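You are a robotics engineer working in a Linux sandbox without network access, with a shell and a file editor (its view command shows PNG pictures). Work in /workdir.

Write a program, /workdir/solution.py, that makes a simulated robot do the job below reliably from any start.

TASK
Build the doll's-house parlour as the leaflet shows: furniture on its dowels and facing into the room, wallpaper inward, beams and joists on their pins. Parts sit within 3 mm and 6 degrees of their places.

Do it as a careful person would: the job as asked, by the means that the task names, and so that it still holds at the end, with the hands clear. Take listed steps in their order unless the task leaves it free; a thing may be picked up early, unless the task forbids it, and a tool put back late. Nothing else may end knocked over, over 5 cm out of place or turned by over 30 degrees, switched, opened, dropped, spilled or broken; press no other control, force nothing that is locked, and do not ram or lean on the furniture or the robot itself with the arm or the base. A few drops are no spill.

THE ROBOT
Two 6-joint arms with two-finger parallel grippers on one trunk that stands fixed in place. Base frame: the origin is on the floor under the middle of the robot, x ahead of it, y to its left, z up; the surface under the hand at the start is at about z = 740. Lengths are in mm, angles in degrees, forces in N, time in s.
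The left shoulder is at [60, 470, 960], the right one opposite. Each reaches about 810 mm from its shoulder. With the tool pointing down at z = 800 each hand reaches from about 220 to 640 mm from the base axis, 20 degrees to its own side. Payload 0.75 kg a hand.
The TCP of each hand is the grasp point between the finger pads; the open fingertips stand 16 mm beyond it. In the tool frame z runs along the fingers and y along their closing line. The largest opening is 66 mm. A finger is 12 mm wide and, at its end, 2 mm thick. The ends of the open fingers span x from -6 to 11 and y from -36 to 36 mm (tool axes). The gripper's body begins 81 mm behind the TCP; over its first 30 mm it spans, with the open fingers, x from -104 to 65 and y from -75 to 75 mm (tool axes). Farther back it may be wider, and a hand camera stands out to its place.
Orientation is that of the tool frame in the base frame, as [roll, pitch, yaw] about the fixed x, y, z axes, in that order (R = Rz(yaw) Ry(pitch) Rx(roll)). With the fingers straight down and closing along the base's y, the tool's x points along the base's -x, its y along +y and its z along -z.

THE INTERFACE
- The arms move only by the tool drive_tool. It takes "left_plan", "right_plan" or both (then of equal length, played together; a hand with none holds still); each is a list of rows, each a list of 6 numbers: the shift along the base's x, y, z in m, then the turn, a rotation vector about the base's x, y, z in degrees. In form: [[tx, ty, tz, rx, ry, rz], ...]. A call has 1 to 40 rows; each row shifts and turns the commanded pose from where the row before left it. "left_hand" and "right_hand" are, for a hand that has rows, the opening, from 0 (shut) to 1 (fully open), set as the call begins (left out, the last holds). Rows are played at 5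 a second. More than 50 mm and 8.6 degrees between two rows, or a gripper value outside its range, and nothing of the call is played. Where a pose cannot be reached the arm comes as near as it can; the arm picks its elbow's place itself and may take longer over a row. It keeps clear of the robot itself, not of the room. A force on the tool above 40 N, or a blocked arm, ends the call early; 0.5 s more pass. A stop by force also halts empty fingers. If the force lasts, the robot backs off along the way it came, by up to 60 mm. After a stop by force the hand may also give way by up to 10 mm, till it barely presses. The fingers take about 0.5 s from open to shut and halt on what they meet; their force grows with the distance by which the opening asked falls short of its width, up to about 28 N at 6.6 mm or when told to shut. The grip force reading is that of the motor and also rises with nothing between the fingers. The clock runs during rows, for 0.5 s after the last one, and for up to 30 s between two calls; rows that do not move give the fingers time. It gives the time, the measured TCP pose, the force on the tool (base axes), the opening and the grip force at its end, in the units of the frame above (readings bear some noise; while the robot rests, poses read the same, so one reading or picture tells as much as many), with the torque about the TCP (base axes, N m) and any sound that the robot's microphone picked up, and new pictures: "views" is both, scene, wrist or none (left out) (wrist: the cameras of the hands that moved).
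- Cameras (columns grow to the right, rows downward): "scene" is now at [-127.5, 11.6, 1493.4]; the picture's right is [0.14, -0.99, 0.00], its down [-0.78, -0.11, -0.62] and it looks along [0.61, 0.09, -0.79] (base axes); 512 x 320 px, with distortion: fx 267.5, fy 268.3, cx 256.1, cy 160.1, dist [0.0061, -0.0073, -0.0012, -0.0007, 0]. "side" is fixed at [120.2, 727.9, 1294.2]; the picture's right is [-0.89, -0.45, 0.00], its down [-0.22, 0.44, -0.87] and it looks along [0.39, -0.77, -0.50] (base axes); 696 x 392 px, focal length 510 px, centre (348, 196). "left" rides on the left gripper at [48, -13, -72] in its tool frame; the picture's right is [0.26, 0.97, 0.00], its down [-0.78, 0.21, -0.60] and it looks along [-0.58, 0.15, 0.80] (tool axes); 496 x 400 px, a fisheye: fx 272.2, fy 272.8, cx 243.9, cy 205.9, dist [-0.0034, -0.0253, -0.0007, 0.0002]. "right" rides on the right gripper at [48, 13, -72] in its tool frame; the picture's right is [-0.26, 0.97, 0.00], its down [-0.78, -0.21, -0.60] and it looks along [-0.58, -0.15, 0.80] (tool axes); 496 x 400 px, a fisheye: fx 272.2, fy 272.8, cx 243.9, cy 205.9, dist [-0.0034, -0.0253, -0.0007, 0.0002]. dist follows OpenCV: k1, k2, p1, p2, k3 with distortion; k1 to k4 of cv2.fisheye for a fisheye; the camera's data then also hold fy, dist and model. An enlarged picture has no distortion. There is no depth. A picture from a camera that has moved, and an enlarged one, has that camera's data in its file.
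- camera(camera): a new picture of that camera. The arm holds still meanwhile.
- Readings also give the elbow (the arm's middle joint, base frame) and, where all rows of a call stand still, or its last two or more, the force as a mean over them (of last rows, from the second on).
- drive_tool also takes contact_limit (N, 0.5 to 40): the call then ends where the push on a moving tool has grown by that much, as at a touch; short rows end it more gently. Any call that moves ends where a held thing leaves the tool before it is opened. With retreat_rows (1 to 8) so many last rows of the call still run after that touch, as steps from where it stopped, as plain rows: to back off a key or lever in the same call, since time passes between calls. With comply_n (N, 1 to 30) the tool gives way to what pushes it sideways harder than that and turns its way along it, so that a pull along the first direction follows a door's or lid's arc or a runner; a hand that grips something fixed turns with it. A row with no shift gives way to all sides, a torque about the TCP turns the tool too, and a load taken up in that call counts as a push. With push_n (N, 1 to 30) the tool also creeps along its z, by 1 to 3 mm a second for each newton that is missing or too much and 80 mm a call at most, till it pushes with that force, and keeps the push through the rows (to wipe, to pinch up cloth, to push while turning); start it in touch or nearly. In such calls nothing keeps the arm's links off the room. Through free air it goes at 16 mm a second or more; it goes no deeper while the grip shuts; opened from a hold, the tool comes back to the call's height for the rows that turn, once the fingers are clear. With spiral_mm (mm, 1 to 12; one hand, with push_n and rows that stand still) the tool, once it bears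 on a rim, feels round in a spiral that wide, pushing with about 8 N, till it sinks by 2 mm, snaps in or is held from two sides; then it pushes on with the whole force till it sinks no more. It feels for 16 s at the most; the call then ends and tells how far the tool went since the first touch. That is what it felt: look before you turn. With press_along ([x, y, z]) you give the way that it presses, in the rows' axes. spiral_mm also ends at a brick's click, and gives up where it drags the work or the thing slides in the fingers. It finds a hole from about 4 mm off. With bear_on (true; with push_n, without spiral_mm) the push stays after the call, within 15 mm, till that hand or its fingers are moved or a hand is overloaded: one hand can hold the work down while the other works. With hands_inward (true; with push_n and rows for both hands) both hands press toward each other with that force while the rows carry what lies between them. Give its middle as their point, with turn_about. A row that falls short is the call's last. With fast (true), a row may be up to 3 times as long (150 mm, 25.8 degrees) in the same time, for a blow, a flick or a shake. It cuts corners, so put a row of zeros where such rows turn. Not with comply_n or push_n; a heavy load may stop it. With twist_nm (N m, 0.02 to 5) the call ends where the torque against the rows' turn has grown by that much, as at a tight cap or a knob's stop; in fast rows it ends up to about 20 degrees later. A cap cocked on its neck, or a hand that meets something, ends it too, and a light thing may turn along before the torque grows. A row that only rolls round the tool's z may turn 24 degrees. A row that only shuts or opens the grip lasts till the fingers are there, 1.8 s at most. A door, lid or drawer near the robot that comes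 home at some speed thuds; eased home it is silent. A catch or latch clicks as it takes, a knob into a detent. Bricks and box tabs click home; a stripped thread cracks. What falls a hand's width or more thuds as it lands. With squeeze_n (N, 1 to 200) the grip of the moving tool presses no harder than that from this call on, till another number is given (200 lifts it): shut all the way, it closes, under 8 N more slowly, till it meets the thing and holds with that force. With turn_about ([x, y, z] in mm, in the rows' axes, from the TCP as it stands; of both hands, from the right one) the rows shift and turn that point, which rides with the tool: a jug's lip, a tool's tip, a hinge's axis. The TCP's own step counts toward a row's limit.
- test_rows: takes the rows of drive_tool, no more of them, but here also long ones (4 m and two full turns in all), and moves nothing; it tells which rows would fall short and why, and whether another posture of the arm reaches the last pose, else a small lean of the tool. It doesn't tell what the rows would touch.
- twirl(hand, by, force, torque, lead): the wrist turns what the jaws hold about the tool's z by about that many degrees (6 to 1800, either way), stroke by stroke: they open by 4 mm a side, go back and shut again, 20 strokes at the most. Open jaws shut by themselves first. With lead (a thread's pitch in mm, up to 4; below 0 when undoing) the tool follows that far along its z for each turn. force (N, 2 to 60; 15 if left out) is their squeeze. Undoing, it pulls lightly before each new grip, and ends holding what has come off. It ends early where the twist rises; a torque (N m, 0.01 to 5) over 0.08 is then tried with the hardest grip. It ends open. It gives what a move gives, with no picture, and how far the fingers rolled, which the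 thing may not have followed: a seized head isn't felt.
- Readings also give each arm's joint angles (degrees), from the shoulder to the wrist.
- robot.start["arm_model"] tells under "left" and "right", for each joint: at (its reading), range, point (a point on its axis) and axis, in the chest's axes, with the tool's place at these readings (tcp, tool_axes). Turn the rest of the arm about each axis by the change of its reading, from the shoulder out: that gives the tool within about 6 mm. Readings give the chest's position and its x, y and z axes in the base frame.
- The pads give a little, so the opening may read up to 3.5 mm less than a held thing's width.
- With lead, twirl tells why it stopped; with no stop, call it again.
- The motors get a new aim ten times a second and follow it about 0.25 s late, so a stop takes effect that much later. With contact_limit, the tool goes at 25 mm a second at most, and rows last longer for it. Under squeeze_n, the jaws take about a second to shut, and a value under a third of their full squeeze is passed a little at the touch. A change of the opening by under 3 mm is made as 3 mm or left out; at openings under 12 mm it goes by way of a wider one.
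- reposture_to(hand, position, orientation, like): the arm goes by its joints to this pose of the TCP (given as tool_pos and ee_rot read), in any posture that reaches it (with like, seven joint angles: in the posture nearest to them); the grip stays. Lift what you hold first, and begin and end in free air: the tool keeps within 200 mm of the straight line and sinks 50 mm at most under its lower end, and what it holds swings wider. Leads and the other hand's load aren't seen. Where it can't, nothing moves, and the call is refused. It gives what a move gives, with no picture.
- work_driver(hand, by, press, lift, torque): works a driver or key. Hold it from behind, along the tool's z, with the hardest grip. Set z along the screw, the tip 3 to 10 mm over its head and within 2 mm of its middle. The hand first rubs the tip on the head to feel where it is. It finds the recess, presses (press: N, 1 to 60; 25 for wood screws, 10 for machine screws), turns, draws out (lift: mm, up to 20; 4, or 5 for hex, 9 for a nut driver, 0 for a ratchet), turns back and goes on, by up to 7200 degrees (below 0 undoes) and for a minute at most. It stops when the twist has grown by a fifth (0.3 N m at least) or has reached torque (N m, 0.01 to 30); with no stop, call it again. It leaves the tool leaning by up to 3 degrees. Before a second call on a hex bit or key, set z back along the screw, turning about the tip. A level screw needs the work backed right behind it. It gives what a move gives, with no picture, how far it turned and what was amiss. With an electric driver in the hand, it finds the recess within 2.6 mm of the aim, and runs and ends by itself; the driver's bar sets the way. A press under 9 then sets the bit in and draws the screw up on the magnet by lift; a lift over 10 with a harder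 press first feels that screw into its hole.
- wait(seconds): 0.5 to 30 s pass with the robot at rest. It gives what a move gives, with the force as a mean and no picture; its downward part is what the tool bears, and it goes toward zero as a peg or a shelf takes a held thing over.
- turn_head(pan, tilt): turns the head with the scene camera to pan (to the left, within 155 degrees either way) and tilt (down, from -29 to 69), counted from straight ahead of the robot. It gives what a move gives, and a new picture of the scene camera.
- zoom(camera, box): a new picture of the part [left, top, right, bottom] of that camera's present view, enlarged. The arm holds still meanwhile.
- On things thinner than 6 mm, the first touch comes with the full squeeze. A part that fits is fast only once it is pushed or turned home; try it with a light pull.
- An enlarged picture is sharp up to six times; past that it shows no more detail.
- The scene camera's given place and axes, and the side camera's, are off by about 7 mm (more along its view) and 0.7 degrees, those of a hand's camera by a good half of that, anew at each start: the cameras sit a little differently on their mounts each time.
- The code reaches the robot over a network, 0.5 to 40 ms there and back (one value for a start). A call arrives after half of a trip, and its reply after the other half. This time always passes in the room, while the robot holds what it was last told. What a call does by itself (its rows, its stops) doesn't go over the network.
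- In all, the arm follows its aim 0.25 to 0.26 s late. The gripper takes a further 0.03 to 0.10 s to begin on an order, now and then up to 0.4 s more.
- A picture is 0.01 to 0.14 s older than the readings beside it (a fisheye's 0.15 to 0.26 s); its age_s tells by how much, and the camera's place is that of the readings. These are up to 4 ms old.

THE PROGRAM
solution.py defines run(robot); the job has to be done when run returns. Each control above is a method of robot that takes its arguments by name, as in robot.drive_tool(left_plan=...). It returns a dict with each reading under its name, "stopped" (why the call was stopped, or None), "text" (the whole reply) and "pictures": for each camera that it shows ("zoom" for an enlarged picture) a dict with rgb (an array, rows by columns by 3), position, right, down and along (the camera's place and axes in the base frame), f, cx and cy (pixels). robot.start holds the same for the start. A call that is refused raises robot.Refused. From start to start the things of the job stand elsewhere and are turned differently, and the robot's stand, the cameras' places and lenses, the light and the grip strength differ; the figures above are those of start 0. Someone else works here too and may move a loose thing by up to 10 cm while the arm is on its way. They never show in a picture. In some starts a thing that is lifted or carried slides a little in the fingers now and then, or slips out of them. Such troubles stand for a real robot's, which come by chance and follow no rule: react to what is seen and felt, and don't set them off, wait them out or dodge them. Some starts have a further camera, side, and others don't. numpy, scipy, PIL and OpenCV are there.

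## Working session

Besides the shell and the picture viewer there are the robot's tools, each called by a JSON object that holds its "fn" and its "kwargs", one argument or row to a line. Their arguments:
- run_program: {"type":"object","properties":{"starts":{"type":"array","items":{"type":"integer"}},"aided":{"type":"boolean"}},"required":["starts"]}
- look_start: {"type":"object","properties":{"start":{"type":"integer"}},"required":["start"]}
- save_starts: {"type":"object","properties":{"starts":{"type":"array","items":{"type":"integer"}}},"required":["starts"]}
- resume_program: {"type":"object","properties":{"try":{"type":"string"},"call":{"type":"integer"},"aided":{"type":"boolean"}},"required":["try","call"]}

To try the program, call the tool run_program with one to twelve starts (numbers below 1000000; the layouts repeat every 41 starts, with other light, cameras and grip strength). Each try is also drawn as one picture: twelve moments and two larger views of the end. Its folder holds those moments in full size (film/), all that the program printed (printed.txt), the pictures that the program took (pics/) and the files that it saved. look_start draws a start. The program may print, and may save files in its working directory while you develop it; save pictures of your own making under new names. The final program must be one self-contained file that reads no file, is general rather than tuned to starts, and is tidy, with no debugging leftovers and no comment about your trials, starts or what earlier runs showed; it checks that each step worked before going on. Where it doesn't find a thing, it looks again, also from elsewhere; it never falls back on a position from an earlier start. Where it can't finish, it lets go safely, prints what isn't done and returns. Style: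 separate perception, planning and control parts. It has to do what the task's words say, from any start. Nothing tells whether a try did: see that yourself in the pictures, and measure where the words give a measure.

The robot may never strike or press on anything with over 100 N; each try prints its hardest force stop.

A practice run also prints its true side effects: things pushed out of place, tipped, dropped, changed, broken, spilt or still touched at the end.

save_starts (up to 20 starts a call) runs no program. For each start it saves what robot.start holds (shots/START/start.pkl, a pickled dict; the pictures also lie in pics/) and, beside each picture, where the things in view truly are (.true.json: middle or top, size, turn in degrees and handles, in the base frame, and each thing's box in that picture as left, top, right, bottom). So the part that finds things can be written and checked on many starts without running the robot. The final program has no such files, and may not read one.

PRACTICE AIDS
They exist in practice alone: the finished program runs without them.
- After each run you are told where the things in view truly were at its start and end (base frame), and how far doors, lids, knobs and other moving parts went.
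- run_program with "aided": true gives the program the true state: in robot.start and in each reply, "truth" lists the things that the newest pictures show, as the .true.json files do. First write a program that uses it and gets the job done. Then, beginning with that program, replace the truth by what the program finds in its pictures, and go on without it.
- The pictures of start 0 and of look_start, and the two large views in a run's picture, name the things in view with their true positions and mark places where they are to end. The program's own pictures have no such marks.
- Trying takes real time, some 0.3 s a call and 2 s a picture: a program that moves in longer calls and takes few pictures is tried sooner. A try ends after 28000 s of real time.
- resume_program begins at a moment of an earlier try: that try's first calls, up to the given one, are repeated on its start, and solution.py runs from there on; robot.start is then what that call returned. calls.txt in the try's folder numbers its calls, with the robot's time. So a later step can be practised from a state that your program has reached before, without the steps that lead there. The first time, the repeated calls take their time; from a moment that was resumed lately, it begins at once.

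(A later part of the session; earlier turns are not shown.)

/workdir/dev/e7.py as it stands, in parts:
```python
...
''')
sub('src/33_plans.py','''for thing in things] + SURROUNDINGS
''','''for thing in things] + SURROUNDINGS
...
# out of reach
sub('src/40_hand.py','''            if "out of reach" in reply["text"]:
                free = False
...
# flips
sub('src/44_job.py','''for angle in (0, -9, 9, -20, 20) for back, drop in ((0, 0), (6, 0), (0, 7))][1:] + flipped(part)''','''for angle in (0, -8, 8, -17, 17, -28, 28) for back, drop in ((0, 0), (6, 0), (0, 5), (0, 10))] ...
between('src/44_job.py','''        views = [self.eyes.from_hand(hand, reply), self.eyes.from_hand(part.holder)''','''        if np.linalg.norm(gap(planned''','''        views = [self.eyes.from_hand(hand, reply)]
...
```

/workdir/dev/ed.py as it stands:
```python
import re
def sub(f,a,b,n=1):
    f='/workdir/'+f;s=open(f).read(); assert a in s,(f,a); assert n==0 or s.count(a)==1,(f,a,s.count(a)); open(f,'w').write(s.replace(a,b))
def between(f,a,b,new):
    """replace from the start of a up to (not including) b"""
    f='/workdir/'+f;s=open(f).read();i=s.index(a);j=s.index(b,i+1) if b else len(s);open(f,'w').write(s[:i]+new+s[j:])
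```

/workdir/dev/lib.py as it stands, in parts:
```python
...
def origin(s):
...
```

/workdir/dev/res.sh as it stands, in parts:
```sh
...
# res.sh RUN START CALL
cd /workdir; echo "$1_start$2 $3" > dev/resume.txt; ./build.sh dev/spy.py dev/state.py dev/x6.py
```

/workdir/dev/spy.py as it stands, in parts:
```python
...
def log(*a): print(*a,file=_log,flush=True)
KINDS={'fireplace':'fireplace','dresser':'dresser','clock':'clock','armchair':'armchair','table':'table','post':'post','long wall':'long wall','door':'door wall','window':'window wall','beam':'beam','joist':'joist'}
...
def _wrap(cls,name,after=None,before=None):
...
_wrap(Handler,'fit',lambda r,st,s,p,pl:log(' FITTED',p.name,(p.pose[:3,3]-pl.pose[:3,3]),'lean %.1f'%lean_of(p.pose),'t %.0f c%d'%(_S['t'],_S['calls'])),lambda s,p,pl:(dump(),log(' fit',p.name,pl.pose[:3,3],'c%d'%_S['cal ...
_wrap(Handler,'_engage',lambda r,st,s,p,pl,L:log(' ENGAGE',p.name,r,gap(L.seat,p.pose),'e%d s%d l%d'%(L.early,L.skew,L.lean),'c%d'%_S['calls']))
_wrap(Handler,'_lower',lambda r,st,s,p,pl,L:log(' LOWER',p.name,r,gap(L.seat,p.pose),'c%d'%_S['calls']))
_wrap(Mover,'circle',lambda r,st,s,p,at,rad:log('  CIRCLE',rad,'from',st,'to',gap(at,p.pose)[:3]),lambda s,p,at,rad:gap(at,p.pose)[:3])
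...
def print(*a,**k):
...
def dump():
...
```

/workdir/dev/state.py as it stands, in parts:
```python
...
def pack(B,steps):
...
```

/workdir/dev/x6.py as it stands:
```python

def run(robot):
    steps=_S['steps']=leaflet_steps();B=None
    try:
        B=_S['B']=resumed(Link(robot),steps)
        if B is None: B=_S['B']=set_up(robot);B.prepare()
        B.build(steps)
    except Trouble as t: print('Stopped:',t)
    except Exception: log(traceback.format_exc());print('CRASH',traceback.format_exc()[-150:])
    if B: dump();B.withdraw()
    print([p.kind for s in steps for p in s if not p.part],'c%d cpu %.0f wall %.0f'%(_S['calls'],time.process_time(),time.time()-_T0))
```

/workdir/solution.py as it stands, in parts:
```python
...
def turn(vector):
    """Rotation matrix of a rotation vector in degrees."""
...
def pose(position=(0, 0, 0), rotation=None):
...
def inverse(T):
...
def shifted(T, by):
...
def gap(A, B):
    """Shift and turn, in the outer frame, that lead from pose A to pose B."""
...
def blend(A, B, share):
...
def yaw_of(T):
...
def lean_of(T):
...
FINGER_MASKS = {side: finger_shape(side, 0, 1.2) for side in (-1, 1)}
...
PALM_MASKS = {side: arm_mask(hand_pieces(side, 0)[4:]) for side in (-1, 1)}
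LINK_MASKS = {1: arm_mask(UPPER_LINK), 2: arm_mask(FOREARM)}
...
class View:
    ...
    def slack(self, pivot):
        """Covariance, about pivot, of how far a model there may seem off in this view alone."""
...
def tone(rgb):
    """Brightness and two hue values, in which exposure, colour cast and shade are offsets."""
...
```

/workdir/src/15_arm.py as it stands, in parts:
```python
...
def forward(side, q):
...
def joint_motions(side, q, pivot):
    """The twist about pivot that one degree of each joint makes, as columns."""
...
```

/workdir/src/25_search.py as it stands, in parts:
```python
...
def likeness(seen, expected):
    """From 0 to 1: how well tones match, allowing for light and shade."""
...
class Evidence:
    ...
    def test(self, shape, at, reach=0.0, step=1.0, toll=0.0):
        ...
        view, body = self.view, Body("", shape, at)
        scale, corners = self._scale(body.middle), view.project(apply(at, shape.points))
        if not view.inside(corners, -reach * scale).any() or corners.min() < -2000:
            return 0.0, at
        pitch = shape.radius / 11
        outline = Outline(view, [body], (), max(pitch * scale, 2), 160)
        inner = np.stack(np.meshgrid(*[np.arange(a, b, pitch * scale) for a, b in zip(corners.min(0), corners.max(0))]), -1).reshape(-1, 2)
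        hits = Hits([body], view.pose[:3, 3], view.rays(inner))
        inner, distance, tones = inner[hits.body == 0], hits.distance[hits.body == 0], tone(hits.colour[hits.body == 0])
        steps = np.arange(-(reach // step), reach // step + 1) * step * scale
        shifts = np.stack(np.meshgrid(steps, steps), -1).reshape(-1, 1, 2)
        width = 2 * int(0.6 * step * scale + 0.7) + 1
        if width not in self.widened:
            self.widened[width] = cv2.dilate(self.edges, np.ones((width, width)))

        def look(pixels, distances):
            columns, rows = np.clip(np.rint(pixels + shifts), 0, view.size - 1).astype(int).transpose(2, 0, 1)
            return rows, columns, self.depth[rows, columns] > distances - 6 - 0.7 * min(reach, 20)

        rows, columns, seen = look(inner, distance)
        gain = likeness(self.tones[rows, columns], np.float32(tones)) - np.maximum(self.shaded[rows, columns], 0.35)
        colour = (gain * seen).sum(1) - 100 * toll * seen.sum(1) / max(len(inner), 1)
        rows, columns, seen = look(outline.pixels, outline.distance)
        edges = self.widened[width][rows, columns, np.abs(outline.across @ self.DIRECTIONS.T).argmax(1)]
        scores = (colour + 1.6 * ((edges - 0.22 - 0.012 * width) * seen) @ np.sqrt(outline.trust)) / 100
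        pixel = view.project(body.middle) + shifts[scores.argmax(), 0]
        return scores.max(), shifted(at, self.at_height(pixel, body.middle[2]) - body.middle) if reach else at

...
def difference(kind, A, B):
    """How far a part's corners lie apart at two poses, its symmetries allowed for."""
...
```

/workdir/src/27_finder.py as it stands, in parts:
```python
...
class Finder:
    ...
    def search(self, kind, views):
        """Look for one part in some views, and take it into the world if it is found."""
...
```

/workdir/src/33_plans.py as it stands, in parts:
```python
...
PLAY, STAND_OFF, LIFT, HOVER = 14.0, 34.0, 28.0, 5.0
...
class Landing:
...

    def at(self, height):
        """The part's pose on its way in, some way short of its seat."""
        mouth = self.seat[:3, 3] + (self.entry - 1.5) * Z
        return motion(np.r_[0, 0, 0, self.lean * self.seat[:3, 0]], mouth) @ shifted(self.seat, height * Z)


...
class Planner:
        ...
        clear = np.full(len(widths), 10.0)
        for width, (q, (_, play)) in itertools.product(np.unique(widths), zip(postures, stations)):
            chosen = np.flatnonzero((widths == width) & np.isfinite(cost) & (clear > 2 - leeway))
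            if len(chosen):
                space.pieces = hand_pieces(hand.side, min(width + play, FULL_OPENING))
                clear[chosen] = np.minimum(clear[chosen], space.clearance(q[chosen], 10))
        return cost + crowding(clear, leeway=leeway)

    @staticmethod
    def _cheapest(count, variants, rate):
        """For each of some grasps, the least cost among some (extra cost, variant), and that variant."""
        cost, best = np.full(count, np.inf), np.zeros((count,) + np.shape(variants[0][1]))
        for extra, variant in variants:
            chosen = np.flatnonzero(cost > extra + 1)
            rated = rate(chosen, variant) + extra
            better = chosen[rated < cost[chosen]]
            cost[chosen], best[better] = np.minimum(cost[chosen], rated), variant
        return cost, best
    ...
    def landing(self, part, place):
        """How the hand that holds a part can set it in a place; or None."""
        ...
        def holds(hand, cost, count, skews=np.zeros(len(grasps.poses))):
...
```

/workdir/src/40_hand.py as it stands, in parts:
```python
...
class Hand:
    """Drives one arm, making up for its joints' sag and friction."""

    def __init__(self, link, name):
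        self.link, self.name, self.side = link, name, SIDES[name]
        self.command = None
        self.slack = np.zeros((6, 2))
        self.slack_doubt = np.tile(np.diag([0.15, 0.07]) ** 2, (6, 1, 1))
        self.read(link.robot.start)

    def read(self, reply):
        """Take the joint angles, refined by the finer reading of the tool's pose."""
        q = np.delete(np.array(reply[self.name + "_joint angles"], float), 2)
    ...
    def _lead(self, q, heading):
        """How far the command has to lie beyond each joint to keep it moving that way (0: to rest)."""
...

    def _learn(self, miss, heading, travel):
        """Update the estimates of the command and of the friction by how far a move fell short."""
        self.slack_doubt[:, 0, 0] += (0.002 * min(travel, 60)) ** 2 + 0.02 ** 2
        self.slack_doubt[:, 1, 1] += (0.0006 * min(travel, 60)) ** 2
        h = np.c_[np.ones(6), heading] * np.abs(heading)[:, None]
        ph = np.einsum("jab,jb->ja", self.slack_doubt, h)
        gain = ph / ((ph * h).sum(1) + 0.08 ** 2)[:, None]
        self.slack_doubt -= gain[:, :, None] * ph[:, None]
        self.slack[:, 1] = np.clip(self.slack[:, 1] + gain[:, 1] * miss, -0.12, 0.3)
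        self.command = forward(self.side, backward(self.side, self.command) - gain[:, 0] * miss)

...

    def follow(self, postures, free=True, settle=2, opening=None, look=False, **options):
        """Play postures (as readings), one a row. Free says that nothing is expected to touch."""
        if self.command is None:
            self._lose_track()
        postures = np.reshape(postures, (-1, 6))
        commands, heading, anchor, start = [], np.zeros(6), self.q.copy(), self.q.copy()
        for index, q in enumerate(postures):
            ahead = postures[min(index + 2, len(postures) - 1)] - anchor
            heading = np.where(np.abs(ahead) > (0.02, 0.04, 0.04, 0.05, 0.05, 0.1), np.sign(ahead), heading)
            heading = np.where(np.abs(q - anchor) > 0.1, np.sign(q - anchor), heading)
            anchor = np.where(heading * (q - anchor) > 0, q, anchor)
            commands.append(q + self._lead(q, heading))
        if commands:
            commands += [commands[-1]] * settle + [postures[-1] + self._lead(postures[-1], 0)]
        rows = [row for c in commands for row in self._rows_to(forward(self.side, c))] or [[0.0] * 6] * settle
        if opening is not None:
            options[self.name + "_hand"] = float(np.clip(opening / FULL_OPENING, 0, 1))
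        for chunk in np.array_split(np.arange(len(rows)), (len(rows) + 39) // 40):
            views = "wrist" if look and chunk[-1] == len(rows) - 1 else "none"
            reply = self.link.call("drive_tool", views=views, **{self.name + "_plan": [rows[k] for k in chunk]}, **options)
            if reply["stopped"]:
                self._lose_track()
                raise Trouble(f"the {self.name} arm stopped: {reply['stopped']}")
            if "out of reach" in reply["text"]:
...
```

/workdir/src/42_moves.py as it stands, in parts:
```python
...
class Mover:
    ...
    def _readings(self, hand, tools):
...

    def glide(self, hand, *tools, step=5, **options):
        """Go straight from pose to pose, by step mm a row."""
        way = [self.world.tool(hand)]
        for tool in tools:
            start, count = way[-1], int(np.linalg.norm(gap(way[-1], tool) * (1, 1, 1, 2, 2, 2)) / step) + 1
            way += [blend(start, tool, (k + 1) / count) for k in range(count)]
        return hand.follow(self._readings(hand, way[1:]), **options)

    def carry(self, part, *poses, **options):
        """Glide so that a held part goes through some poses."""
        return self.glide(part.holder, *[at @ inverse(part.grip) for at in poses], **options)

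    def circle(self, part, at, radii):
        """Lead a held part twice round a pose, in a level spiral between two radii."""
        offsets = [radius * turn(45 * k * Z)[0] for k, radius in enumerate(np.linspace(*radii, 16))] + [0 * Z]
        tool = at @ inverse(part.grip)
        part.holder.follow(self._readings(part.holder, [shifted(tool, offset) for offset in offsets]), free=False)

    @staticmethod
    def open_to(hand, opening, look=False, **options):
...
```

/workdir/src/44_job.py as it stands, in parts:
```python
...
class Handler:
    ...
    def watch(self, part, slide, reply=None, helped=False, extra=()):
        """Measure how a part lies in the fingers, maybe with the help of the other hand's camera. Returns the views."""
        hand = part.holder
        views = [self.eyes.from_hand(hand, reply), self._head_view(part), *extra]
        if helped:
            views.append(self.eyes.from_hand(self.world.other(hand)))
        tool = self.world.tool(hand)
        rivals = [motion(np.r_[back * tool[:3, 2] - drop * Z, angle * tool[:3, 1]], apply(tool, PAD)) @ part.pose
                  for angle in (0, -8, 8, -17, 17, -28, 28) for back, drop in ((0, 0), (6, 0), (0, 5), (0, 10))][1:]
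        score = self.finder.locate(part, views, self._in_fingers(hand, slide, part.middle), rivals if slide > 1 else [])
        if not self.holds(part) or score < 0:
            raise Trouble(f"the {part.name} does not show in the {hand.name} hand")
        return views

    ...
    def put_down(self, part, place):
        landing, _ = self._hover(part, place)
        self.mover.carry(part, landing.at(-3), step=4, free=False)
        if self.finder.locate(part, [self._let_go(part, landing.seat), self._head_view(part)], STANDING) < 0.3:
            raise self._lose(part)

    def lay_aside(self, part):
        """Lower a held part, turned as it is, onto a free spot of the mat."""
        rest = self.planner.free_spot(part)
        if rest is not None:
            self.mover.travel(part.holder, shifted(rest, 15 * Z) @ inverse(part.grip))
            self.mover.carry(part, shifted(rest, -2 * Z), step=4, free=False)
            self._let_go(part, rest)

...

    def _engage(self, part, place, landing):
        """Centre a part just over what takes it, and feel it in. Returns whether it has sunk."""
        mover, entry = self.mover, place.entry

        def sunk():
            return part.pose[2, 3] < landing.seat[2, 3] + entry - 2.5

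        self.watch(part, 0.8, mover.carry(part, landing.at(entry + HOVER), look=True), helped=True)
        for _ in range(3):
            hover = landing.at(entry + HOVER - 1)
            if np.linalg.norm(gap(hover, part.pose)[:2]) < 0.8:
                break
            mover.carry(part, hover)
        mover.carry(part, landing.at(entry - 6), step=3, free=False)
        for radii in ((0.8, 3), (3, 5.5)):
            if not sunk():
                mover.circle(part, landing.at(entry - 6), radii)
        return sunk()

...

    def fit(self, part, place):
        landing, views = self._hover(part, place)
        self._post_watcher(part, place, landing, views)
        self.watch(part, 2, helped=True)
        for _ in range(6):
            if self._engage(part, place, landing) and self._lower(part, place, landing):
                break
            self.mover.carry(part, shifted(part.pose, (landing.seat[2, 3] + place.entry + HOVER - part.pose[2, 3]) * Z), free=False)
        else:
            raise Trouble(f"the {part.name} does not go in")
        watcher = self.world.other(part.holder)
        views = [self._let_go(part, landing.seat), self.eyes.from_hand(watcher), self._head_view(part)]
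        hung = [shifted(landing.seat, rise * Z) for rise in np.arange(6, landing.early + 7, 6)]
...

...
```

View /workdir/v/a.png

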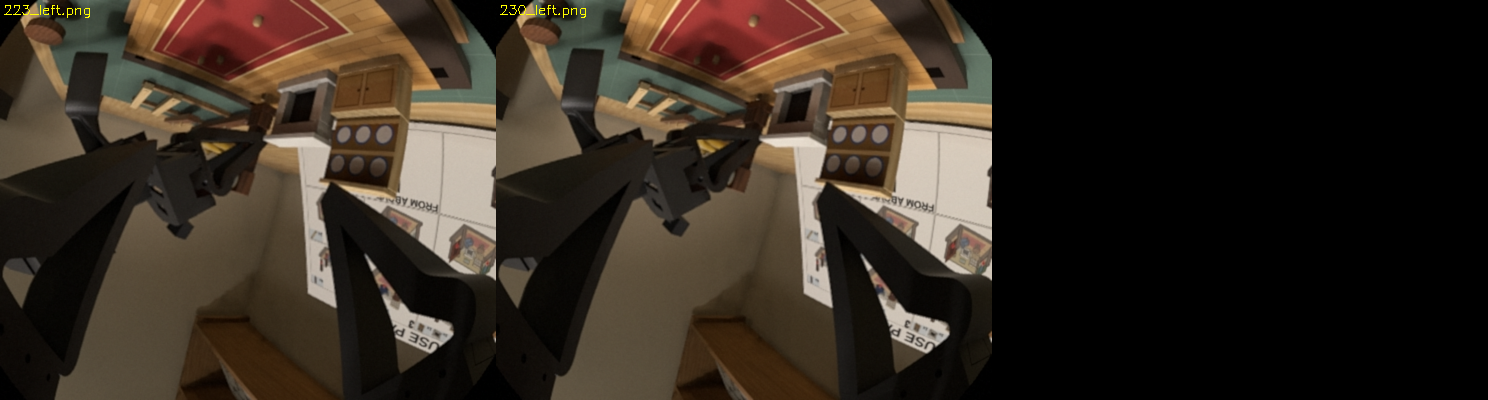

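```bash
cd /workdir; cat > dev/e8.py <<'E'
from ed import *
# pressing along the arm's own spring
sub('src/40_hand.py','''    """Drives one arm, making up for its joints' sag and friction."""
''','''    """Drives one arm, making up for its joints' sag and friction."""

    SOFTNESS = np.array([1, 1, 1, 2.5, 1.5, 1.5])
''')
sub('src/40_hand.py','''    def _learn(self, miss''','''    def _pressing(self, q):
        """The change of the command, a mm of depth, that makes a blocked tool press straight down."""
        levers = joint_motions(self.side, q, forward(self.side, q)[:3, 3])[2]
        return -self.SOFTNESS * levers / (self.SOFTNESS @ levers ** 2)

    def _learn(self, miss''')
sub('src/40_hand.py','''    def follow(self, postures, free=True, settle=2, opening=None, look=False, **options):
        """Play postures (as readings), one a row. Free says that nothing is expected to touch."""''','''    def follow(self, postures, press=None, settle=2, opening=None, look=False, **options):
        """Play postures (as readings), one a row.

        Where a touch is expected, press gives the depth to bear down by: at the end, or for each posture.
        """''')
sub('src/40_hand.py','''        if commands:
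            commands += [commands[-1]] * settle + [postures[-1] + self._lead(postures[-1], 0)]
''','''        if commands:
            depths = np.zeros(len(commands)) + (press if np.ndim(press) else 0)
            ramp = np.linspace(depths[-1], np.max(press or 0) if not np.ndim(press) else depths[-1], int(np.max(depths - depths + (0 if press is None else press)) / 3) + 2)[1:]
''')
between('src/40_hand.py','''        if commands:
            depths''','''        rows = [row for c''','''        if commands:
            commands += [commands[-1]] * (settle + int(np.max(press) / 3 if free is False else 0))
''')
E
sed -n 70,104p src/40_hand.py
```

```text
        self.command = goal

    def follow(self, postures, free=True, settle=2, opening=None, look=False, **options):
        """Play postures (as readings), one a row. Free says that nothing is expected to touch."""
        if self.command is None:
            self._lose_track()
        postures = np.reshape(postures, (-1, 6))
        commands, heading, anchor, start = [], np.zeros(6), self.q.copy(), self.q.copy()
        for index, q in enumerate(postures):
            ahead = postures[min(index + 2, len(postures) - 1)] - anchor
            heading = np.where(np.abs(ahead) > (0.02, 0.04, 0.04, 0.05, 0.05, 0.1), np.sign(ahead), heading)
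            heading = np.where(np.abs(q - anchor) > 0.1, np.sign(q - anchor), heading)
            anchor = np.where(heading * (q - anchor) > 0, q, anchor)
            commands.append(q + self._lead(q, heading))
        if commands:
            commands += [commands[-1]] * settle + [postures[-1] + self._lead(postures[-1], 0)]
        rows = [row for c in commands for row in self._rows_to(forward(self.side, c))] or [[0.0] * 6] * settle
        if opening is not None:
            options[self.name + "_hand"] = float(np.clip(opening / FULL_OPENING, 0, 1))
        for chunk in np.array_split(np.arange(len(rows)), (len(rows) + 39) // 40):
            views = "wrist" if look and chunk[-1] == len(rows) - 1 else "none"
            reply = self.link.call("drive_tool", views=views, **{self.name + "_plan": [rows[k] for k in chunk]}, **options)
            if reply["stopped"]:
                self._lose_track()
                raise Trouble(f"the {self.name} arm stopped: {reply['stopped']}")
            if "out of reach" in reply["text"]:
                free, miss = False, gap(self.read_tool, forward(self.side, postures[-1] if commands else self.q))
                self._lose_track()
                if np.linalg.norm(miss) > 8:
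                    raise Trouble(f"the {self.name} arm fell short")
        if free and commands:
            self._learn((postures[-1] - self.q) * (np.abs(self.q - start) > 0.04), heading, np.linalg.norm(self.q - start))
        return reply
```

```bash
cd /workdir; cat > dev/e8.py <<'E'
from ed import *
sub('src/40_hand.py','''    """Drives one arm, making up for its joints' sag and friction."""
''','''    """Drives one arm, making up for its joints' sag and friction."""

    SOFTNESS = np.array([1, 1, 1, 2.5, 1.5, 1.5])
''')
sub('src/40_hand.py','''    def _learn(self, miss''','''    def _pressing(self, q):
        """The change of the command, for each mm of depth, by which a blocked tool presses straight down."""
        levers = joint_motions(self.side, q, forward(self.side, q)[:3, 3])[2]
        return -self.SOFTNESS * levers / (self.SOFTNESS @ levers ** 2)

    def _learn(self, miss''')
sub('src/40_hand.py','''    def follow(self, postures, free=True, settle=2, opening=None, look=False, **options):
        """Play postures (as readings), one a row. Free says that nothing is expected to touch."""''','''    def follow(self, postures, free=True, press=0.0, settle=2, opening=None, look=False, **options):
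        """Play postures (as readings), one a row, bearing down by the depths in press.

        Free says that nothing is expected to touch.
        """''')
sub('src/40_hand.py','''            commands += [commands[-1]] * settle + [postures[-1] + self._lead(postures[-1], 0)]
''','''            commands += [commands[-1]] * settle + [postures[-1] + self._lead(postures[-1], 0)]
        if np.any(press):
            free, depths = False, np.pad(press + np.zeros(len(postures)), (0, settle + 1), "edge")
            commands = commands + np.outer(depths, self._pressing(postures[-1]))
''')
sub('src/40_hand.py','''postures[-1] if commands else self.q''','''postures[-1] if len(postures) else self.q''')
sub('src/40_hand.py','''        if free and commands:''','''        if free and len(postures):''')
between('src/42_moves.py','''    def glide(''','''    def carry(''','''    def glide(self, hand, *tools, step=5, press=0.0, **options):
        """Go straight from pose to pose, by step mm a row, and then bear down by press mm."""
        way = [self.world.tool(hand)]
        for tool in tools:
            start, count = way[-1], int(np.linalg.norm(gap(way[-1], tool) * (1, 1, 1, 2, 2, 2)) / step) + 1
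            way += [blend(start, tool, (k + 1) / count) for k in range(count)]
        depths = np.arange(press, 0, -2.5)[::-1]
        return hand.follow(self._readings(hand, way[1:] + way[-1:] * len(depths)),
                           press=np.pad(depths, (len(way) - 1, 0)), **options)

''')
between('src/42_moves.py','''    def circle(''','''    @staticmethod
    def open_to''','''    def circle(self, part, at, radii):
        """Lead a held part twice round a pose, in a level spiral between two radii, and bear down meanwhile."""
        offsets = [radius * turn(45 * k * Z)[0] for k, radius in enumerate(np.linspace(*radii, 16))] + [0 * Z]
        tool = at @ inverse(part.grip)
        part.holder.follow(self._readings(part.holder, [shifted(tool, offset) for offset in offsets]), press=5)

''')
sub('src/33_plans.py','''    def at(self, height):''','''    def height_of(self, part):
        return part.pose[2, 3] - self.seat[2, 3]

    def at(self, height):''')
between('src/44_job.py','''    def _engage(''','''    def fit(''','''    def _engage(self, part, landing):
        """Centre a part just over what takes it, and feel it in. Returns whether it has sunk."""
        mover, entry = self.mover, landing.entry

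        def sunk():
            return landing.height_of(part) < entry - min(entry / 2, 4)

        self.watch(part, 0.8, mover.carry(part, landing.at(entry + HOVER), look=True), helped=True)
        for _ in range(3):
            hover = landing.at(entry + HOVER - 1)
            if np.linalg.norm(gap(hover, part.pose)[:2]) < 0.8:
                break
            mover.carry(part, hover)
        mover.carry(part, landing.at(entry - 2), step=3, press=5.5)
        for radii in ((0.8, 3), (3, 5.5)):
            if not sunk():
                mover.circle(part, landing.at(entry - 2), radii)
        return sunk()

    def _lower(self, part, landing):
        """Lower an engaged part by stages, and wriggle it where it sticks. Returns whether it is seen to be down."""
        mover, stalls = self.mover, 0
        while stalls < 3:
            aim = max(landing.height_of(part) - 18, landing.early)
            reply = mover.carry(part, landing.at(aim), free=False, press=0 if aim else 3 + 3 * stalls, look=aim == landing.early)
            if aim == landing.early:
                self.watch(part, 1, reply, helped=True)
            if landing.height_of(part) > aim + (6 if aim else 2):
                stalls += 1
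                mover.circle(part, landing.at(landing.height_of(part) - 2), (0.8, 3))
            elif aim == landing.early:
                goal = landing.at(landing.height_of(part))
                for _ in range(2):
                    if np.linalg.norm(gap(goal, part.pose)[:2]) > 1.5:
                        mover.carry(part, goal, free=False)
                return difference(part.name, goal, part.pose) < 6
        return False

''')
sub('src/44_job.py','self._engage(part, place, landing) and self._lower(part, place, landing)','self._engage(part, landing) and self._lower(part, landing)')
sub('src/44_job.py','''landing.at(-3), step=4, free=False)''','''landing.seat, step=4, press=3)''')
sub('src/44_job.py','''shifted(rest, -2 * Z), step=4, free=False)''','''rest, step=4, press=2)''')
sub('src/44_job.py','''        if not self.holds(part) or score < 0:''','''        if not self.holds(part) or score < -0.5:''')
# glare
sub('src/25_search.py','''        inner, distance, tones = inner[hits.body == 0], hits.distance[hits.body == 0], tone(hits.colour[hits.body == 0])
''','''        inner, distance, colours, normals = (values[hits.body == 0] for values in (inner, hits.distance, hits.colour, hits.normal))
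''')
sub('src/25_search.py','''        gain = likeness(self.tones[rows, columns], np.float32(tones)) - np.maximum(self.shaded[rows, columns], 0.35)
''','''        tones, level = self.tones[rows, columns], normals[:, 2] > 0.9
        alike = likeness(tones, np.float32(tone(colours)))
        for glare in (40, 100) if view.fisheye else ():
            alike[:, level] = np.maximum(alike[:, level], 0.8 * likeness(tones[:, level], np.float32(tone(colours[level] + glare))))
        gain = alike - np.maximum(self.shaded[rows, columns], 0.35)
''')
# spy
sub('dev/spy.py','lambda r,st,s,p,pl,L:log(\' ENGAGE\'','lambda r,st,s,p,L:log(\' ENGAGE\'')
sub('dev/spy.py','lambda r,st,s,p,pl,L:log(\' LOWER\'','lambda r,st,s,p,L:log(\' LOWER\'')
E
cd dev && python3 e8.py && cd .. && cat > dev/rec.py <<'E'

# ---------------- records for offline tuning (with the truth, when aided) ----------------
os.makedirs('rec',exist_ok=True);_S['truth']={};_S['rec']=0;_S['learn']=[]
def _kind(t): return next((v for n,v in KINDS.items() if n in t['name']),None)
def _tr(r,st,s,control,**k):
    for t in r.get('truth') or []:
        if 'O' not in _S: break
        _S['truth'].setdefault(_S['calls'],[]).append(t)
    if 'O' not in _S and r.get('truth'):
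        if os.path.exists('/workdir/dev/origin.txt') and _S['calls']>12: _S['O']=np.loadtxt('/workdir/dev/origin.txt')
        c=[t for t in r['truth'] if 'clock' in t['name']]
        if c and _S['calls']<12: _S['O']=np.array([round((c[0]['centre'][0]+92)/10)*10,round((c[0]['centre'][1]+352)/10)*10,750.]);log('ORIGIN',_S['O'])
_wrap(Link,'call',_tr)
def true_of(part):
    for c in range(_S['calls'],_S['calls']-3,-1):
        ts=[t for t in _S['truth'].get(c,[]) if _kind(t)==part.name]
        if ts:
            t=min(ts,key=lambda t:np.linalg.norm(t['centre']-_S['O']-part.middle))
            if np.linalg.norm(t['centre']-_S['O']-part.middle)<45 or c==_S['calls']-2: return dict(centre=t['centre']-_S['O'],yaw=t['yaw'],tilt=t['tilt'],age=_S['calls']-c)
def tdesc(part):
    t=true_of(part)
    return '' if t is None else 'ERR %s tilt %.0f/%d yaw %.0f/%d'%((part.middle-t['centre']).round(1),lean_of(part.pose),t['tilt'],yaw_of(part.pose),t['yaw'])
_MASKS={id(s):('f',k) for k,s in FINGER_MASKS.items()}|{id(s):('p',k) for k,s in PALM_MASKS.items()}|{id(s):('l',k) for k,s in LINK_MASKS.items()}
def _vd(v): return {**v.__dict__,'rgb':v.rgb.astype(np.uint8),'masks':[(_MASKS[id(m.shape)],m.pose) for m in v.masks]}
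def _snap(part,views):
    d=pack(_S['B'],_S['steps']);d['head']={**d['head'],'rgb':None};d['lenses']=[l and {**l,'rgb':None} for l in d['lenses']]
    return pickle.dumps(dict(state=d,index=_S['B'].world.parts.index(part),views=[_vd(v) for v in views],call=_S['calls']))
def _save(st,part,**k):
    _S['rec']+=1;d=pickle.loads(st);d.update(k,after=part.pose,truth=true_of(part));pickle.dump(d,open('rec/%03d.pkl'%_S['rec'],'wb'));return _S['rec']
def _loc(r,st,s,p,views,doubt,rivals=(),flips=False):
    log('   rec%d'%_save(st,p,what='locate',doubt=doubt,rivals=rivals,flips=flips,score=r),p.name,'held' if p.holder else 'free','%.2f'%r,tdesc(p))
_wrap(Finder,'locate',_loc,lambda s,p,views,*a,**k:_snap(p,views))
_wrap(Finder,'score',lambda r,st,s,p,v,*a:r<0.2 and log('   rec%d'%_save(_snap(p,[v]),p,what='score',score=r),p.name,'%.2f'%r,tdesc(p)))
def _ln(s,miss,heading,travel):
    _S['learn'].append((s.side,s.q.copy(),miss.copy(),heading.copy(),travel,s.slack[:,1].copy(),_S['calls']));pickle.dump(_S['learn'],open('learn.pkl','wb'))
_wrap(Hand,'_learn',None,_ln)
E
sed -i "s/^OVERLAYS=.*/OVERLAYS=os.path.exists('\/workdir\/dev\/overlays')/" dev/spy.py; rm -f dev/origin.txt; ./build.sh dev/spy.py dev/state.py dev/rec.py dev/x6.py; python3 -c "
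import os;os.makedirs('/tmp/t',exist_ok=True);os.chdir('/tmp/t');exec(open('/workdir/solution.py').read());print('ok')"; rm -rf runs/021* runs/022* runs/024*
```

```text
ok
```

{"fn": "run_program", "kwargs": {
  "starts": [42,52,55,58,49,66],
  "aided": true
}}

```text
start 42: the program ran to its end; ended at 33 s after 13 calls; force stops 0; side effects: none; picture: runs/027_start42/film.png
truly, at the start (base frame, mm): model fireplace middle [386.0, -274.0, 776.0], turned -95.0 degrees; model dresser middle [468.0, -405.0, 789.0], turned -90.0 degrees; model longcase clock middle [468.0, -482.0, 792.0], turned -90.0 degrees; round model table middle [408.0, -345.0, 766.0], turned -90.0 degrees; model armchair middle [382.0, -415.0, 772.0], turned -179.0 degrees; slotted corner post middle [415.0, 220.0, 819.0], turned -90.0 degrees; slotted corner post middle [415.0, 168.0, 819.0], turned -90.0 degrees; slotted corner post middle [415.0, 116.0, 819.0], turned -90.0 degrees; slotted corner post middle [415.0, 64.0, 819.0], turned -90.0 degrees; long wall panel middle [656.0, 142.0, 804.0], turned -90.0 degrees; window wall panel middle [587.0, 142.0, 804.0], turned -90.0 degrees; door wall panel middle [513.0, 142.0, 804.0], turned -90.0 degrees; long ceiling beam middle [662.0, -405.0, 767.0], turned -90.0 degrees; pale ceiling joist middle [566.0, -406.0, 762.0], turned -90.0 degrees; long ceiling beam middle [613.0, -429.0, 767.0], turned 91.0 degrees; pale ceiling joist middle [523.0, -405.0, 762.0], turned -90.0 degrees
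truly, at the end (base frame, mm): model fireplace middle [386.0, -274.0, 776.0], turned -95.0 degrees; model dresser middle [468.0, -405.0, 789.0], turned -90.0 degrees; model longcase clock middle [468.0, -482.0, 792.0], turned -90.0 degrees; round model table middle [408.0, -345.0, 766.0], turned -90.0 degrees; model armchair middle [382.0, -415.0, 772.0], turned -179.0 degrees; slotted corner post middle [415.0, 220.0, 819.0], turned -90.0 degrees; slotted corner post middle [415.0, 168.0, 819.0], turned -90.0 degrees; slotted corner post middle [415.0, 116.0, 819.0], turned -90.0 degrees; slotted corner post middle [415.0, 64.0, 819.0], turned -90.0 degrees; long wall panel middle [656.0, 142.0, 804.0], turned -90.0 degrees; window wall panel middle [587.0, 142.0, 804.0], turned -90.0 degrees; door wall panel middle [513.0, 142.0, 804.0], turned -90.0 degrees; long ceiling beam middle [662.0, -405.0, 767.0], turned -90.0 degrees; pale ceiling joist middle [566.0, -406.0, 762.0], turned -90.0 degrees; long ceiling beam middle [613.0, -429.0, 767.0], turned 91.0 degrees; pale ceiling joist middle [523.0, -405.0, 762.0], turned -90.0 degrees
Stopped: no clear way for the left hand
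['fireplace', 'dresser', 'clock', 'table', 'armchair', 'post', 'post', 'post', 'post', 'long wall', 'window wall', 'door wall', 'beam', 'beam', 'joist', 'joist'] c13 cpu 30 wall 85

start 52: the program ran to its end; ended at 1542 s after 783 calls; force stops 0; side effects: none; picture: runs/027_start52/film.png
truly, at the start (base frame, mm): model fireplace middle [705.0, -249.0, 766.0], turned 95.0 degrees; model dresser middle [441.0, -492.0, 749.0], turned -165.0 degrees; model longcase clock middle [468.0, -382.0, 792.0], turned -90.0 degrees; round model table middle [355.0, -195.0, 758.0], turned 96.0 degrees; model armchair middle [522.0, -425.0, 772.0], turned 124.0 degrees; slotted corner post middle [415.0, 320.0, 819.0], turned -90.0 degrees; slotted corner post middle [415.0, 268.0, 819.0], turned -90.0 degrees; slotted corner post middle [415.0, 216.0, 819.0], turned -90.0 degrees; slotted corner post middle [415.0, 164.0, 819.0], turned -90.0 degrees; long wall panel middle [656.0, 242.0, 804.0], turned -90.0 degrees; window wall panel middle [587.0, 242.0, 804.0], turned -90.0 degrees; door wall panel middle [513.0, 242.0, 804.0], turned -90.0 degrees; long ceiling beam middle [662.0, -305.0, 767.0], turned -90.0 degrees; pale ceiling joist middle [566.0, -306.0, 762.0], turned -90.0 degrees; long ceiling beam middle [614.0, -305.0, 767.0], turned -90.0 degrees; pale ceiling joist middle [524.0, -305.0, 762.0], turned -90.0 degrees
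truly, at the end (base frame, mm): model fireplace middle [611.0, -30.0, 794.0], turned -90.0 degrees; model dresser middle [611.0, 31.0, 807.0], turned -91.0 degrees; model longcase clock middle [612.0, -93.0, 810.0], turned -89.0 degrees; round model table middle [541.0, 2.0, 784.0], turned -59.0 degrees; model armchair middle [545.0, -72.0, 790.0], turned -124.0 degrees; slotted corner post middle [494.0, 70.0, 823.0], turned -90.0 degrees; slotted corner post middle [494.0, -130.0, 823.0], turned 0.0 degrees; slotted corner post middle [624.0, -130.0, 823.0], turned 90.0 degrees; slotted corner post middle [624.0, 70.0, 823.0], turned -90.0 degrees; long wall panel middle [624.0, -30.0, 822.0], turned -90.0 degrees; window wall panel middle [559.0, 70.0, 822.0], turned 0.0 degrees; door wall panel middle [559.0, -131.0, 822.0], turned 180.0 degrees; long ceiling beam middle [624.0, -30.0, 888.0], turned -90.0 degrees; pale ceiling joist middle [559.0, -66.0, 892.0], turned 180.0 degrees; long ceiling beam middle [494.0, -30.0, 887.0], turned -90.0 degrees; pale ceiling joist middle [559.0, 6.0, 892.0], turned 180.0 degrees
Trying again: the fireplace does not go in
Trying again: the post does not show in the left hand
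[] c783 cpu 394 wall 1929

start 55: the program ran to its end; ended at 2033 s after 698 calls; force stops 0; side effects: none; picture: runs/027_start55/film.png
truly, at the start (base frame, mm): model fireplace middle [376.0, -150.0, 776.0], turned 25.0 degrees; model dresser middle [415.0, -257.0, 789.0], turned 38.0 degrees; model longcase clock middle [468.0, -332.0, 792.0], turned -90.0 degrees; round model table middle [401.0, -51.0, 766.0], turned -78.0 degrees; model armchair middle [440.0, -422.0, 757.0], turned -93.0 degrees; slotted corner post middle [415.0, 370.0, 819.0], turned -90.0 degrees; slotted corner post middle [415.0, 318.0, 819.0], turned -90.0 degrees; slotted corner post middle [415.0, 266.0, 819.0], turned -90.0 degrees; slotted corner post middle [415.0, 214.0, 819.0], turned -90.0 degrees; long wall panel middle [656.0, 292.0, 804.0], turned -90.0 degrees; window wall panel middle [587.0, 292.0, 804.0], turned -90.0 degrees; door wall panel middle [513.0, 292.0, 804.0], turned -90.0 degrees; long ceiling beam middle [662.0, -255.0, 767.0], turned -90.0 degrees; pale ceiling joist middle [566.0, -256.0, 762.0], turned -90.0 degrees; long ceiling beam middle [612.0, -324.0, 766.0], turned -88.0 degrees; pale ceiling joist middle [523.0, -255.0, 762.0], turned -90.0 degrees
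truly, at the end (base frame, mm): model fireplace middle [612.0, 21.0, 794.0], turned -89.0 degrees; model dresser middle [612.0, 82.0, 807.0], turned -89.0 degrees; model longcase clock middle [614.0, -21.0, 810.0], turned -90.0 degrees; round model table middle [542.0, 52.0, 784.0], turned -48.0 degrees; model armchair middle [546.0, -22.0, 790.0], turned -125.0 degrees; slotted corner post middle [625.0, 121.0, 823.0], turned 2.0 degrees; slotted corner post middle [495.0, 120.0, 823.0], turned -88.0 degrees; slotted corner post middle [626.0, -79.0, 823.0], turned 1.0 degrees; slotted corner post middle [718.0, -27.0, 749.0], turned 173.0 degrees; long wall panel middle [657.0, 292.0, 804.0], turned -90.0 degrees; window wall panel middle [588.0, 292.0, 804.0], turned -90.0 degrees; door wall panel middle [512.0, 292.0, 804.0], turned -90.0 degrees; long ceiling beam middle [662.0, -255.0, 767.0], turned -90.0 degrees; pale ceiling joist middle [566.0, -256.0, 762.0], turned -90.0 degrees; long ceiling beam middle [612.0, -325.0, 766.0], turned -88.0 degrees; pale ceiling joist middle [523.0, -255.0, 762.0], turned -90.0 degrees
Trying again: the post does not go in
Trying again: the post does not show in the right hand
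Trying again: the post does not show in the right hand
Trying again: the post does not show in the right hand
Trying again: the post does not sit right
Trying again: the post is not where it was
Trying again: no way to bring a post to its place
Trying again: no way to bring a post to its place
Trying again: no way to bring a post to its place
Trying again: no way to bring a post to its place
Trying again: no way to bring a post to its place
Trying again: no way to bring a post to its place
Trying again: no way to bring a post to its place
Stopped: no way to bring a post to its place
['clock', 'post', 'long wall', 'window wall', 'door wall', 'beam', 'beam', 'joist', 'joist'] c698 cpu 940 wall 2436

start 58: the program ran to its end; ended at 33 s after 13 calls; force stops 0; side effects: none; picture: runs/027_start58/film.png
truly, at the start (base frame, mm): model fireplace middle [400.0, -151.0, 776.0], turned -61.0 degrees; model dresser middle [502.0, -582.0, 749.0], turned -21.0 degrees; model longcase clock middle [468.0, -482.0, 792.0], turned -90.0 degrees; round model table middle [419.0, -322.0, 766.0], turned -23.0 degrees; model armchair middle [441.0, -566.0, 762.0], turned 62.0 degrees; slotted corner post middle [415.0, 220.0, 819.0], turned -90.0 degrees; slotted corner post middle [415.0, 168.0, 819.0], turned -90.0 degrees; slotted corner post middle [415.0, 116.0, 819.0], turned -90.0 degrees; slotted corner post middle [415.0, 64.0, 819.0], turned -90.0 degrees; long wall panel middle [656.0, 142.0, 804.0], turned -90.0 degrees; window wall panel middle [587.0, 142.0, 804.0], turned -90.0 degrees; door wall panel middle [513.0, 142.0, 804.0], turned -90.0 degrees; long ceiling beam middle [662.0, -405.0, 767.0], turned -90.0 degrees; pale ceiling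 joist middle [566.0, -406.0, 762.0], turned -90.0 degrees; long ceiling beam middle [614.0, -405.0, 767.0], turned -90.0 degrees; pale ceiling joist middle [523.0, -405.0, 762.0], turned -90.0 degrees
truly, at the end (base frame, mm): model fireplace middle [400.0, -151.0, 776.0], turned -61.0 degrees; model dresser middle [502.0, -582.0, 749.0], turned -21.0 degrees; model longcase clock middle [468.0, -482.0, 792.0], turned -90.0 degrees; round model table middle [419.0, -322.0, 766.0], turned -23.0 degrees; model armchair middle [441.0, -566.0, 762.0], turned 62.0 degrees; slotted corner post middle [415.0, 220.0, 819.0], turned -90.0 degrees; slotted corner post middle [415.0, 168.0, 819.0], turned -90.0 degrees; slotted corner post middle [415.0, 116.0, 819.0], turned -90.0 degrees; slotted corner post middle [415.0, 64.0, 819.0], turned -90.0 degrees; long wall panel middle [656.0, 142.0, 804.0], turned -90.0 degrees; window wall panel middle [587.0, 142.0, 804.0], turned -90.0 degrees; door wall panel middle [513.0, 142.0, 804.0], turned -90.0 degrees; long ceiling beam middle [662.0, -405.0, 767.0], turned -90.0 degrees; pale ceiling joist middle [566.0, -406.0, 762.0], turned -90.0 degrees; long ceiling beam middle [614.0, -405.0, 767.0], turned -90.0 degrees; pale ceiling joist middle [523.0, -405.0, 762.0], turned -90.0 degrees
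Stopped: no clear way for the left hand
['fireplace', 'dresser', 'clock', 'table', 'armchair', 'post', 'post', 'post', 'post', 'long wall', 'window wall', 'door wall', 'beam', 'beam', 'joist', 'joist'] c13 cpu 30 wall 82

start 49: the program ran to its end; ended at 1645 s after 846 calls; force stops 0; side effects: none; picture: runs/027_start49/film.png
truly, at the start (base frame, mm): model fireplace middle [309.0, -52.0, 776.0], turned -136.0 degrees; model dresser middle [304.0, -440.0, 763.0], turned -88.0 degrees; model longcase clock middle [368.0, -332.0, 792.0], turned -90.0 degrees; round model table middle [283.0, -196.0, 766.0], turned 46.0 degrees; model armchair middle [369.0, -410.0, 762.0], turned 131.0 degrees; slotted corner post middle [315.0, 370.0, 819.0], turned -90.0 degrees; slotted corner post middle [315.0, 318.0, 819.0], turned -90.0 degrees; slotted corner post middle [315.0, 266.0, 819.0], turned -90.0 degrees; slotted corner post middle [315.0, 214.0, 819.0], turned -90.0 degrees; long wall panel middle [556.0, 292.0, 804.0], turned -90.0 degrees; window wall panel middle [487.0, 292.0, 804.0], turned -90.0 degrees; door wall panel middle [413.0, 292.0, 804.0], turned -90.0 degrees; long ceiling beam middle [562.0, -255.0, 767.0], turned -90.0 degrees; pale ceiling joist middle [466.0, -256.0, 762.0], turned -90.0 degrees; long ceiling beam middle [514.0, -255.0, 767.0], turned -90.0 degrees; pale ceiling joist middle [424.0, -255.0, 762.0], turned -90.0 degrees
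truly, at the end (base frame, mm): model fireplace middle [511.0, 21.0, 794.0], turned -90.0 degrees; model dresser middle [511.0, 82.0, 807.0], turned -89.0 degrees; model longcase clock middle [512.0, -42.0, 810.0], turned -90.0 degrees; round model table middle [441.0, 53.0, 784.0], turned -19.0 degrees; model armchair middle [446.0, -21.0, 790.0], turned -124.0 degrees; slotted corner post middle [525.0, -79.0, 823.0], turned -90.0 degrees; slotted corner post middle [394.0, 120.0, 823.0], turned -90.0 degrees; slotted corner post middle [395.0, -80.0, 823.0], turned -90.0 degrees; slotted corner post middle [526.0, 192.0, 768.0], turned -90.0 degrees; long wall panel middle [524.0, 24.0, 822.0], turned -90.0 degrees; window wall panel middle [463.0, 119.0, 822.0], turned -1.0 degrees; door wall panel middle [460.0, -79.0, 822.0], turned 180.0 degrees; long ceiling beam middle [395.0, 20.0, 887.0], turned -90.0 degrees; pale ceiling joist middle [460.0, -15.0, 892.0], turned 180.0 degrees; long ceiling beam middle [525.0, 21.0, 887.0], turned -90.0 degrees; pale ceiling joist middle [460.0, 57.0, 892.0], turned 0.0 degrees
Trying again: the door wall does not sit right
Trying again: the joist does not go in
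[] c846 cpu 364 wall 2287

start 66: the program ran to its end; ended at 857 s after 378 calls; force stops 0; side effects: none; picture: runs/027_start66/film.png
truly, at the start (base frame, mm): model fireplace middle [417.0, -100.0, 776.0], turned -110.0 degrees; model dresser middle [382.0, -537.0, 749.0], turned 174.0 degrees; model longcase clock middle [468.0, -432.0, 792.0], turned -90.0 degrees; round model table middle [435.0, -266.0, 766.0], turned 34.0 degrees; model armchair middle [501.0, -495.0, 768.0], turned 52.0 degrees; slotted corner post middle [415.0, 270.0, 819.0], turned -90.0 degrees; slotted corner post middle [415.0, 218.0, 819.0], turned -90.0 degrees; slotted corner post middle [415.0, 166.0, 819.0], turned -90.0 degrees; slotted corner post middle [415.0, 114.0, 819.0], turned -90.0 degrees; long wall panel middle [656.0, 192.0, 804.0], turned -90.0 degrees; window wall panel middle [587.0, 192.0, 804.0], turned -90.0 degrees; door wall panel middle [513.0, 192.0, 804.0], turned -90.0 degrees; long ceiling beam middle [662.0, -355.0, 767.0], turned -90.0 degrees; pale ceiling joist middle [566.0, -356.0, 762.0], turned -90.0 degrees; long ceiling beam middle [614.0, -355.0, 767.0], turned -90.0 degrees; pale ceiling joist middle [524.0, -355.0, 762.0], turned -90.0 degrees
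truly, at the end (base frame, mm): model fireplace middle [612.0, -79.0, 794.0], turned -90.0 degrees; model dresser middle [613.0, -19.0, 807.0], turned -90.0 degrees; model longcase clock middle [614.0, -143.0, 810.0], turned -91.0 degrees; round model table middle [542.0, -48.0, 784.0], turned -2.0 degrees; model armchair middle [547.0, -122.0, 790.0], turned -124.0 degrees; slotted corner post middle [415.0, 270.0, 819.0], turned -90.0 degrees; slotted corner post middle [415.0, 218.0, 819.0], turned -90.0 degrees; slotted corner post middle [499.0, 64.0, 816.0], turned 118.0 degrees; slotted corner post middle [415.0, 114.0, 819.0], turned -90.0 degrees; long wall panel middle [656.0, 192.0, 804.0], turned -90.0 degrees; window wall panel middle [587.0, 192.0, 804.0], turned -90.0 degrees; door wall panel middle [512.0, 192.0, 804.0], turned -90.0 degrees; long ceiling beam middle [662.0, -355.0, 767.0], turned -90.0 degrees; pale ceiling joist middle [566.0, -356.0, 762.0], turned -90.0 degrees; long ceiling beam middle [614.0, -355.0, 767.0], turned -90.0 degrees; pale ceiling joist middle [524.0, -355.0, 762.0], turned -90.0 degrees
Trying again: the dresser has shifted in the fingers
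Trying again: no clock was found
Trying again: the post lies otherwise than was thought
Trying again: the post lies otherwise than was thought
Trying again: the post has shifted in the fingers
Trying again: the post lies otherwise than was thought
Trying again: the left arm fell short
Trying again: the post lies otherwise than was thought
Trying again: the post has shifted in the fingers
Stopped: the post has shifted in the fingers
['post', 'post', 'post', 'post', 'long wall', 'window wall', 'door wall', 'beam', 'beam', 'joist', 'joist'] c378 cpu 297 wall 1017
```

```bash
cd /workdir; cat > dev/g1.py <<'E'
import re,sys,numpy as np
for s in sys.argv[2:]:
    print('==',s)
    L=open(f'/workdir/runs/{sys.argv[1]}_start{s}/log.txt').read().split('\n');out=[]
    for l in L:
        m=re.search(r'rec(\d+) (.*) (held|free) (\S+) ERR \[(.*)\] tilt (\d+)/(\d+) yaw (\S+)/(\S+)',l)
        if m:
            e=np.array(m[5].split(),float);dt=abs(int(m[6])-int(m[7]))
            if np.abs(e).max()>2.6 or dt>3: out.append('%s:%s%s %s %s dt%d'%(m[1],m[2],'' if m[3]=='held' else '(f)',m[4],e.round().astype(int).tolist(),dt))
    print(len([l for l in L if ' rec' in l and ('held' in l or 'free' in l)]),'|',' | '.join(out))
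E
python3 dev/g1.py 027 52 55 49 66
```

```text
== 52
150 | 9:fireplace 1.63 [5, -1, -1] dt0 | 10:fireplace 1.41 [8, -2, -3] dt1 | 11:fireplace 1.86 [5, 0, -2] dt8 | 12:fireplace 1.20 [3, -2, -6] dt9 | 13:fireplace 1.89 [4, -1, -2] dt8 | 14:fireplace 1.87 [4, 0, -2] dt8 | 15:fireplace 1.87 [4, 0, -2] dt7 | 16:fireplace 1.51 [4, 0, -2] dt8 | 17:fireplace 1.37 [4, -1, -6] dt8 | 18:fireplace 1.89 [4, 0, -2] dt6 | 19:fireplace 1.78 [4, -1, -2] dt7 | 20:fireplace 1.64 [4, -1, -2] dt7 | 21:fireplace 1.46 [4, -1, -3] dt9 | 22:fireplace 1.53 [4, -1, -2] dt7 | 23:fireplace 1.62 [4, -1, -2] dt8 | 29:fireplace 1.56 [0, -1, -1] dt4 | 30:fireplace 1.44 [0, 0, 3] dt3 | 70:table 0.82 [0, -2, -3] dt1 | 90:post 0.58 [5, 1, 1] dt3 | 91:post 0.61 [5, 0, 0] dt0 | 92:post 0.60 [5, 0, 0] dt1 | 97:post 0.55 [5, 1, 0] dt0 | 98:post 0.69 [4, 1, 1] dt4 | 99:post 0.65 [3, 0, 2] dt4 | 100:post 0.63 [4, 1, 0] dt2
== 55
100 | 88:post 0.66 [7, 0, 2] dt6 | 89:post 0.93 [7, -1, 0] dt5 | 102:post 0.93 [0, -2, -10] dt2 | 103:post 0.44 [8, -2, -9] dt1 | 104:post 0.66 [8, -2, -10] dt2 | 105:post 0.79 [4, -1, -22] dt3 | 106:post 0.84 [9, -3, -20] dt1 | 107:post -1.00 [8, -2, -21] dt1 | 112:post 0.40 [9, -3, -21] dt2 | 113:post -1.00 [9, -2, -21] dt1 | 119:post 0.40 [10, -3, -21] dt0 | 120:post 0.72 [10, -3, -20] dt0 | 121:post -1.00 [9, -3, -20] dt0 | 127:post 0.42 [10, -4, -19] dt0 | 128:post 0.79 [9, -2, -19] dt2 | 129:post 0.81 [11, -4, -18] dt0 | 130:post 0.60 [10, -3, -18] dt0 | 131:post(f) 0.83 [10, -4, -2] dt1 | 136:post(f) -1.00 [10, -4, -2] dt1 | 140:post 0.35 [-1, 0, -5] dt1
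== 49
153 | 61:post 0.80 [1, -1, 1] dt4 | 62:post 1.34 [1, -1, -3] dt1 | 117:door wall 1.74 [3, -1, -2] dt1 | 118:door wall(f) 2.37 [3, -2, -3] dt1 | 120:door wall(f) 1.11 [4, -2, -3] dt3 | 156:joist 0.75 [0, -2, -3] dt0 | 159:joist 0.77 [0, -1, -1] dt4 | 161:joist 0.83 [0, -1, -3] dt3
== 66
60 | 18:dresser 0.61 [2, 1, 0] dt13 | 20:dresser 0.59 [8, 0, 1] dt12 | 25:dresser 0.38 [8, 0, -1] dt13 | 44:table 0.87 [1, 0, 3] dt0 | 64:post(f) 0.85 [10, 2, 1] dt0 | 67:post(f) 0.95 [7, 1, 1] dt3 | 68:post 0.76 [28, -4, 9] dt26 | 70:post 0.67 [16, 2, 4] dt18 | 76:post 0.56 [3, 0, 0] dt1 | 89:post 0.60 [4, 0, -1] dt0 | 90:post 0.64 [26, 3, 5] dt27
```

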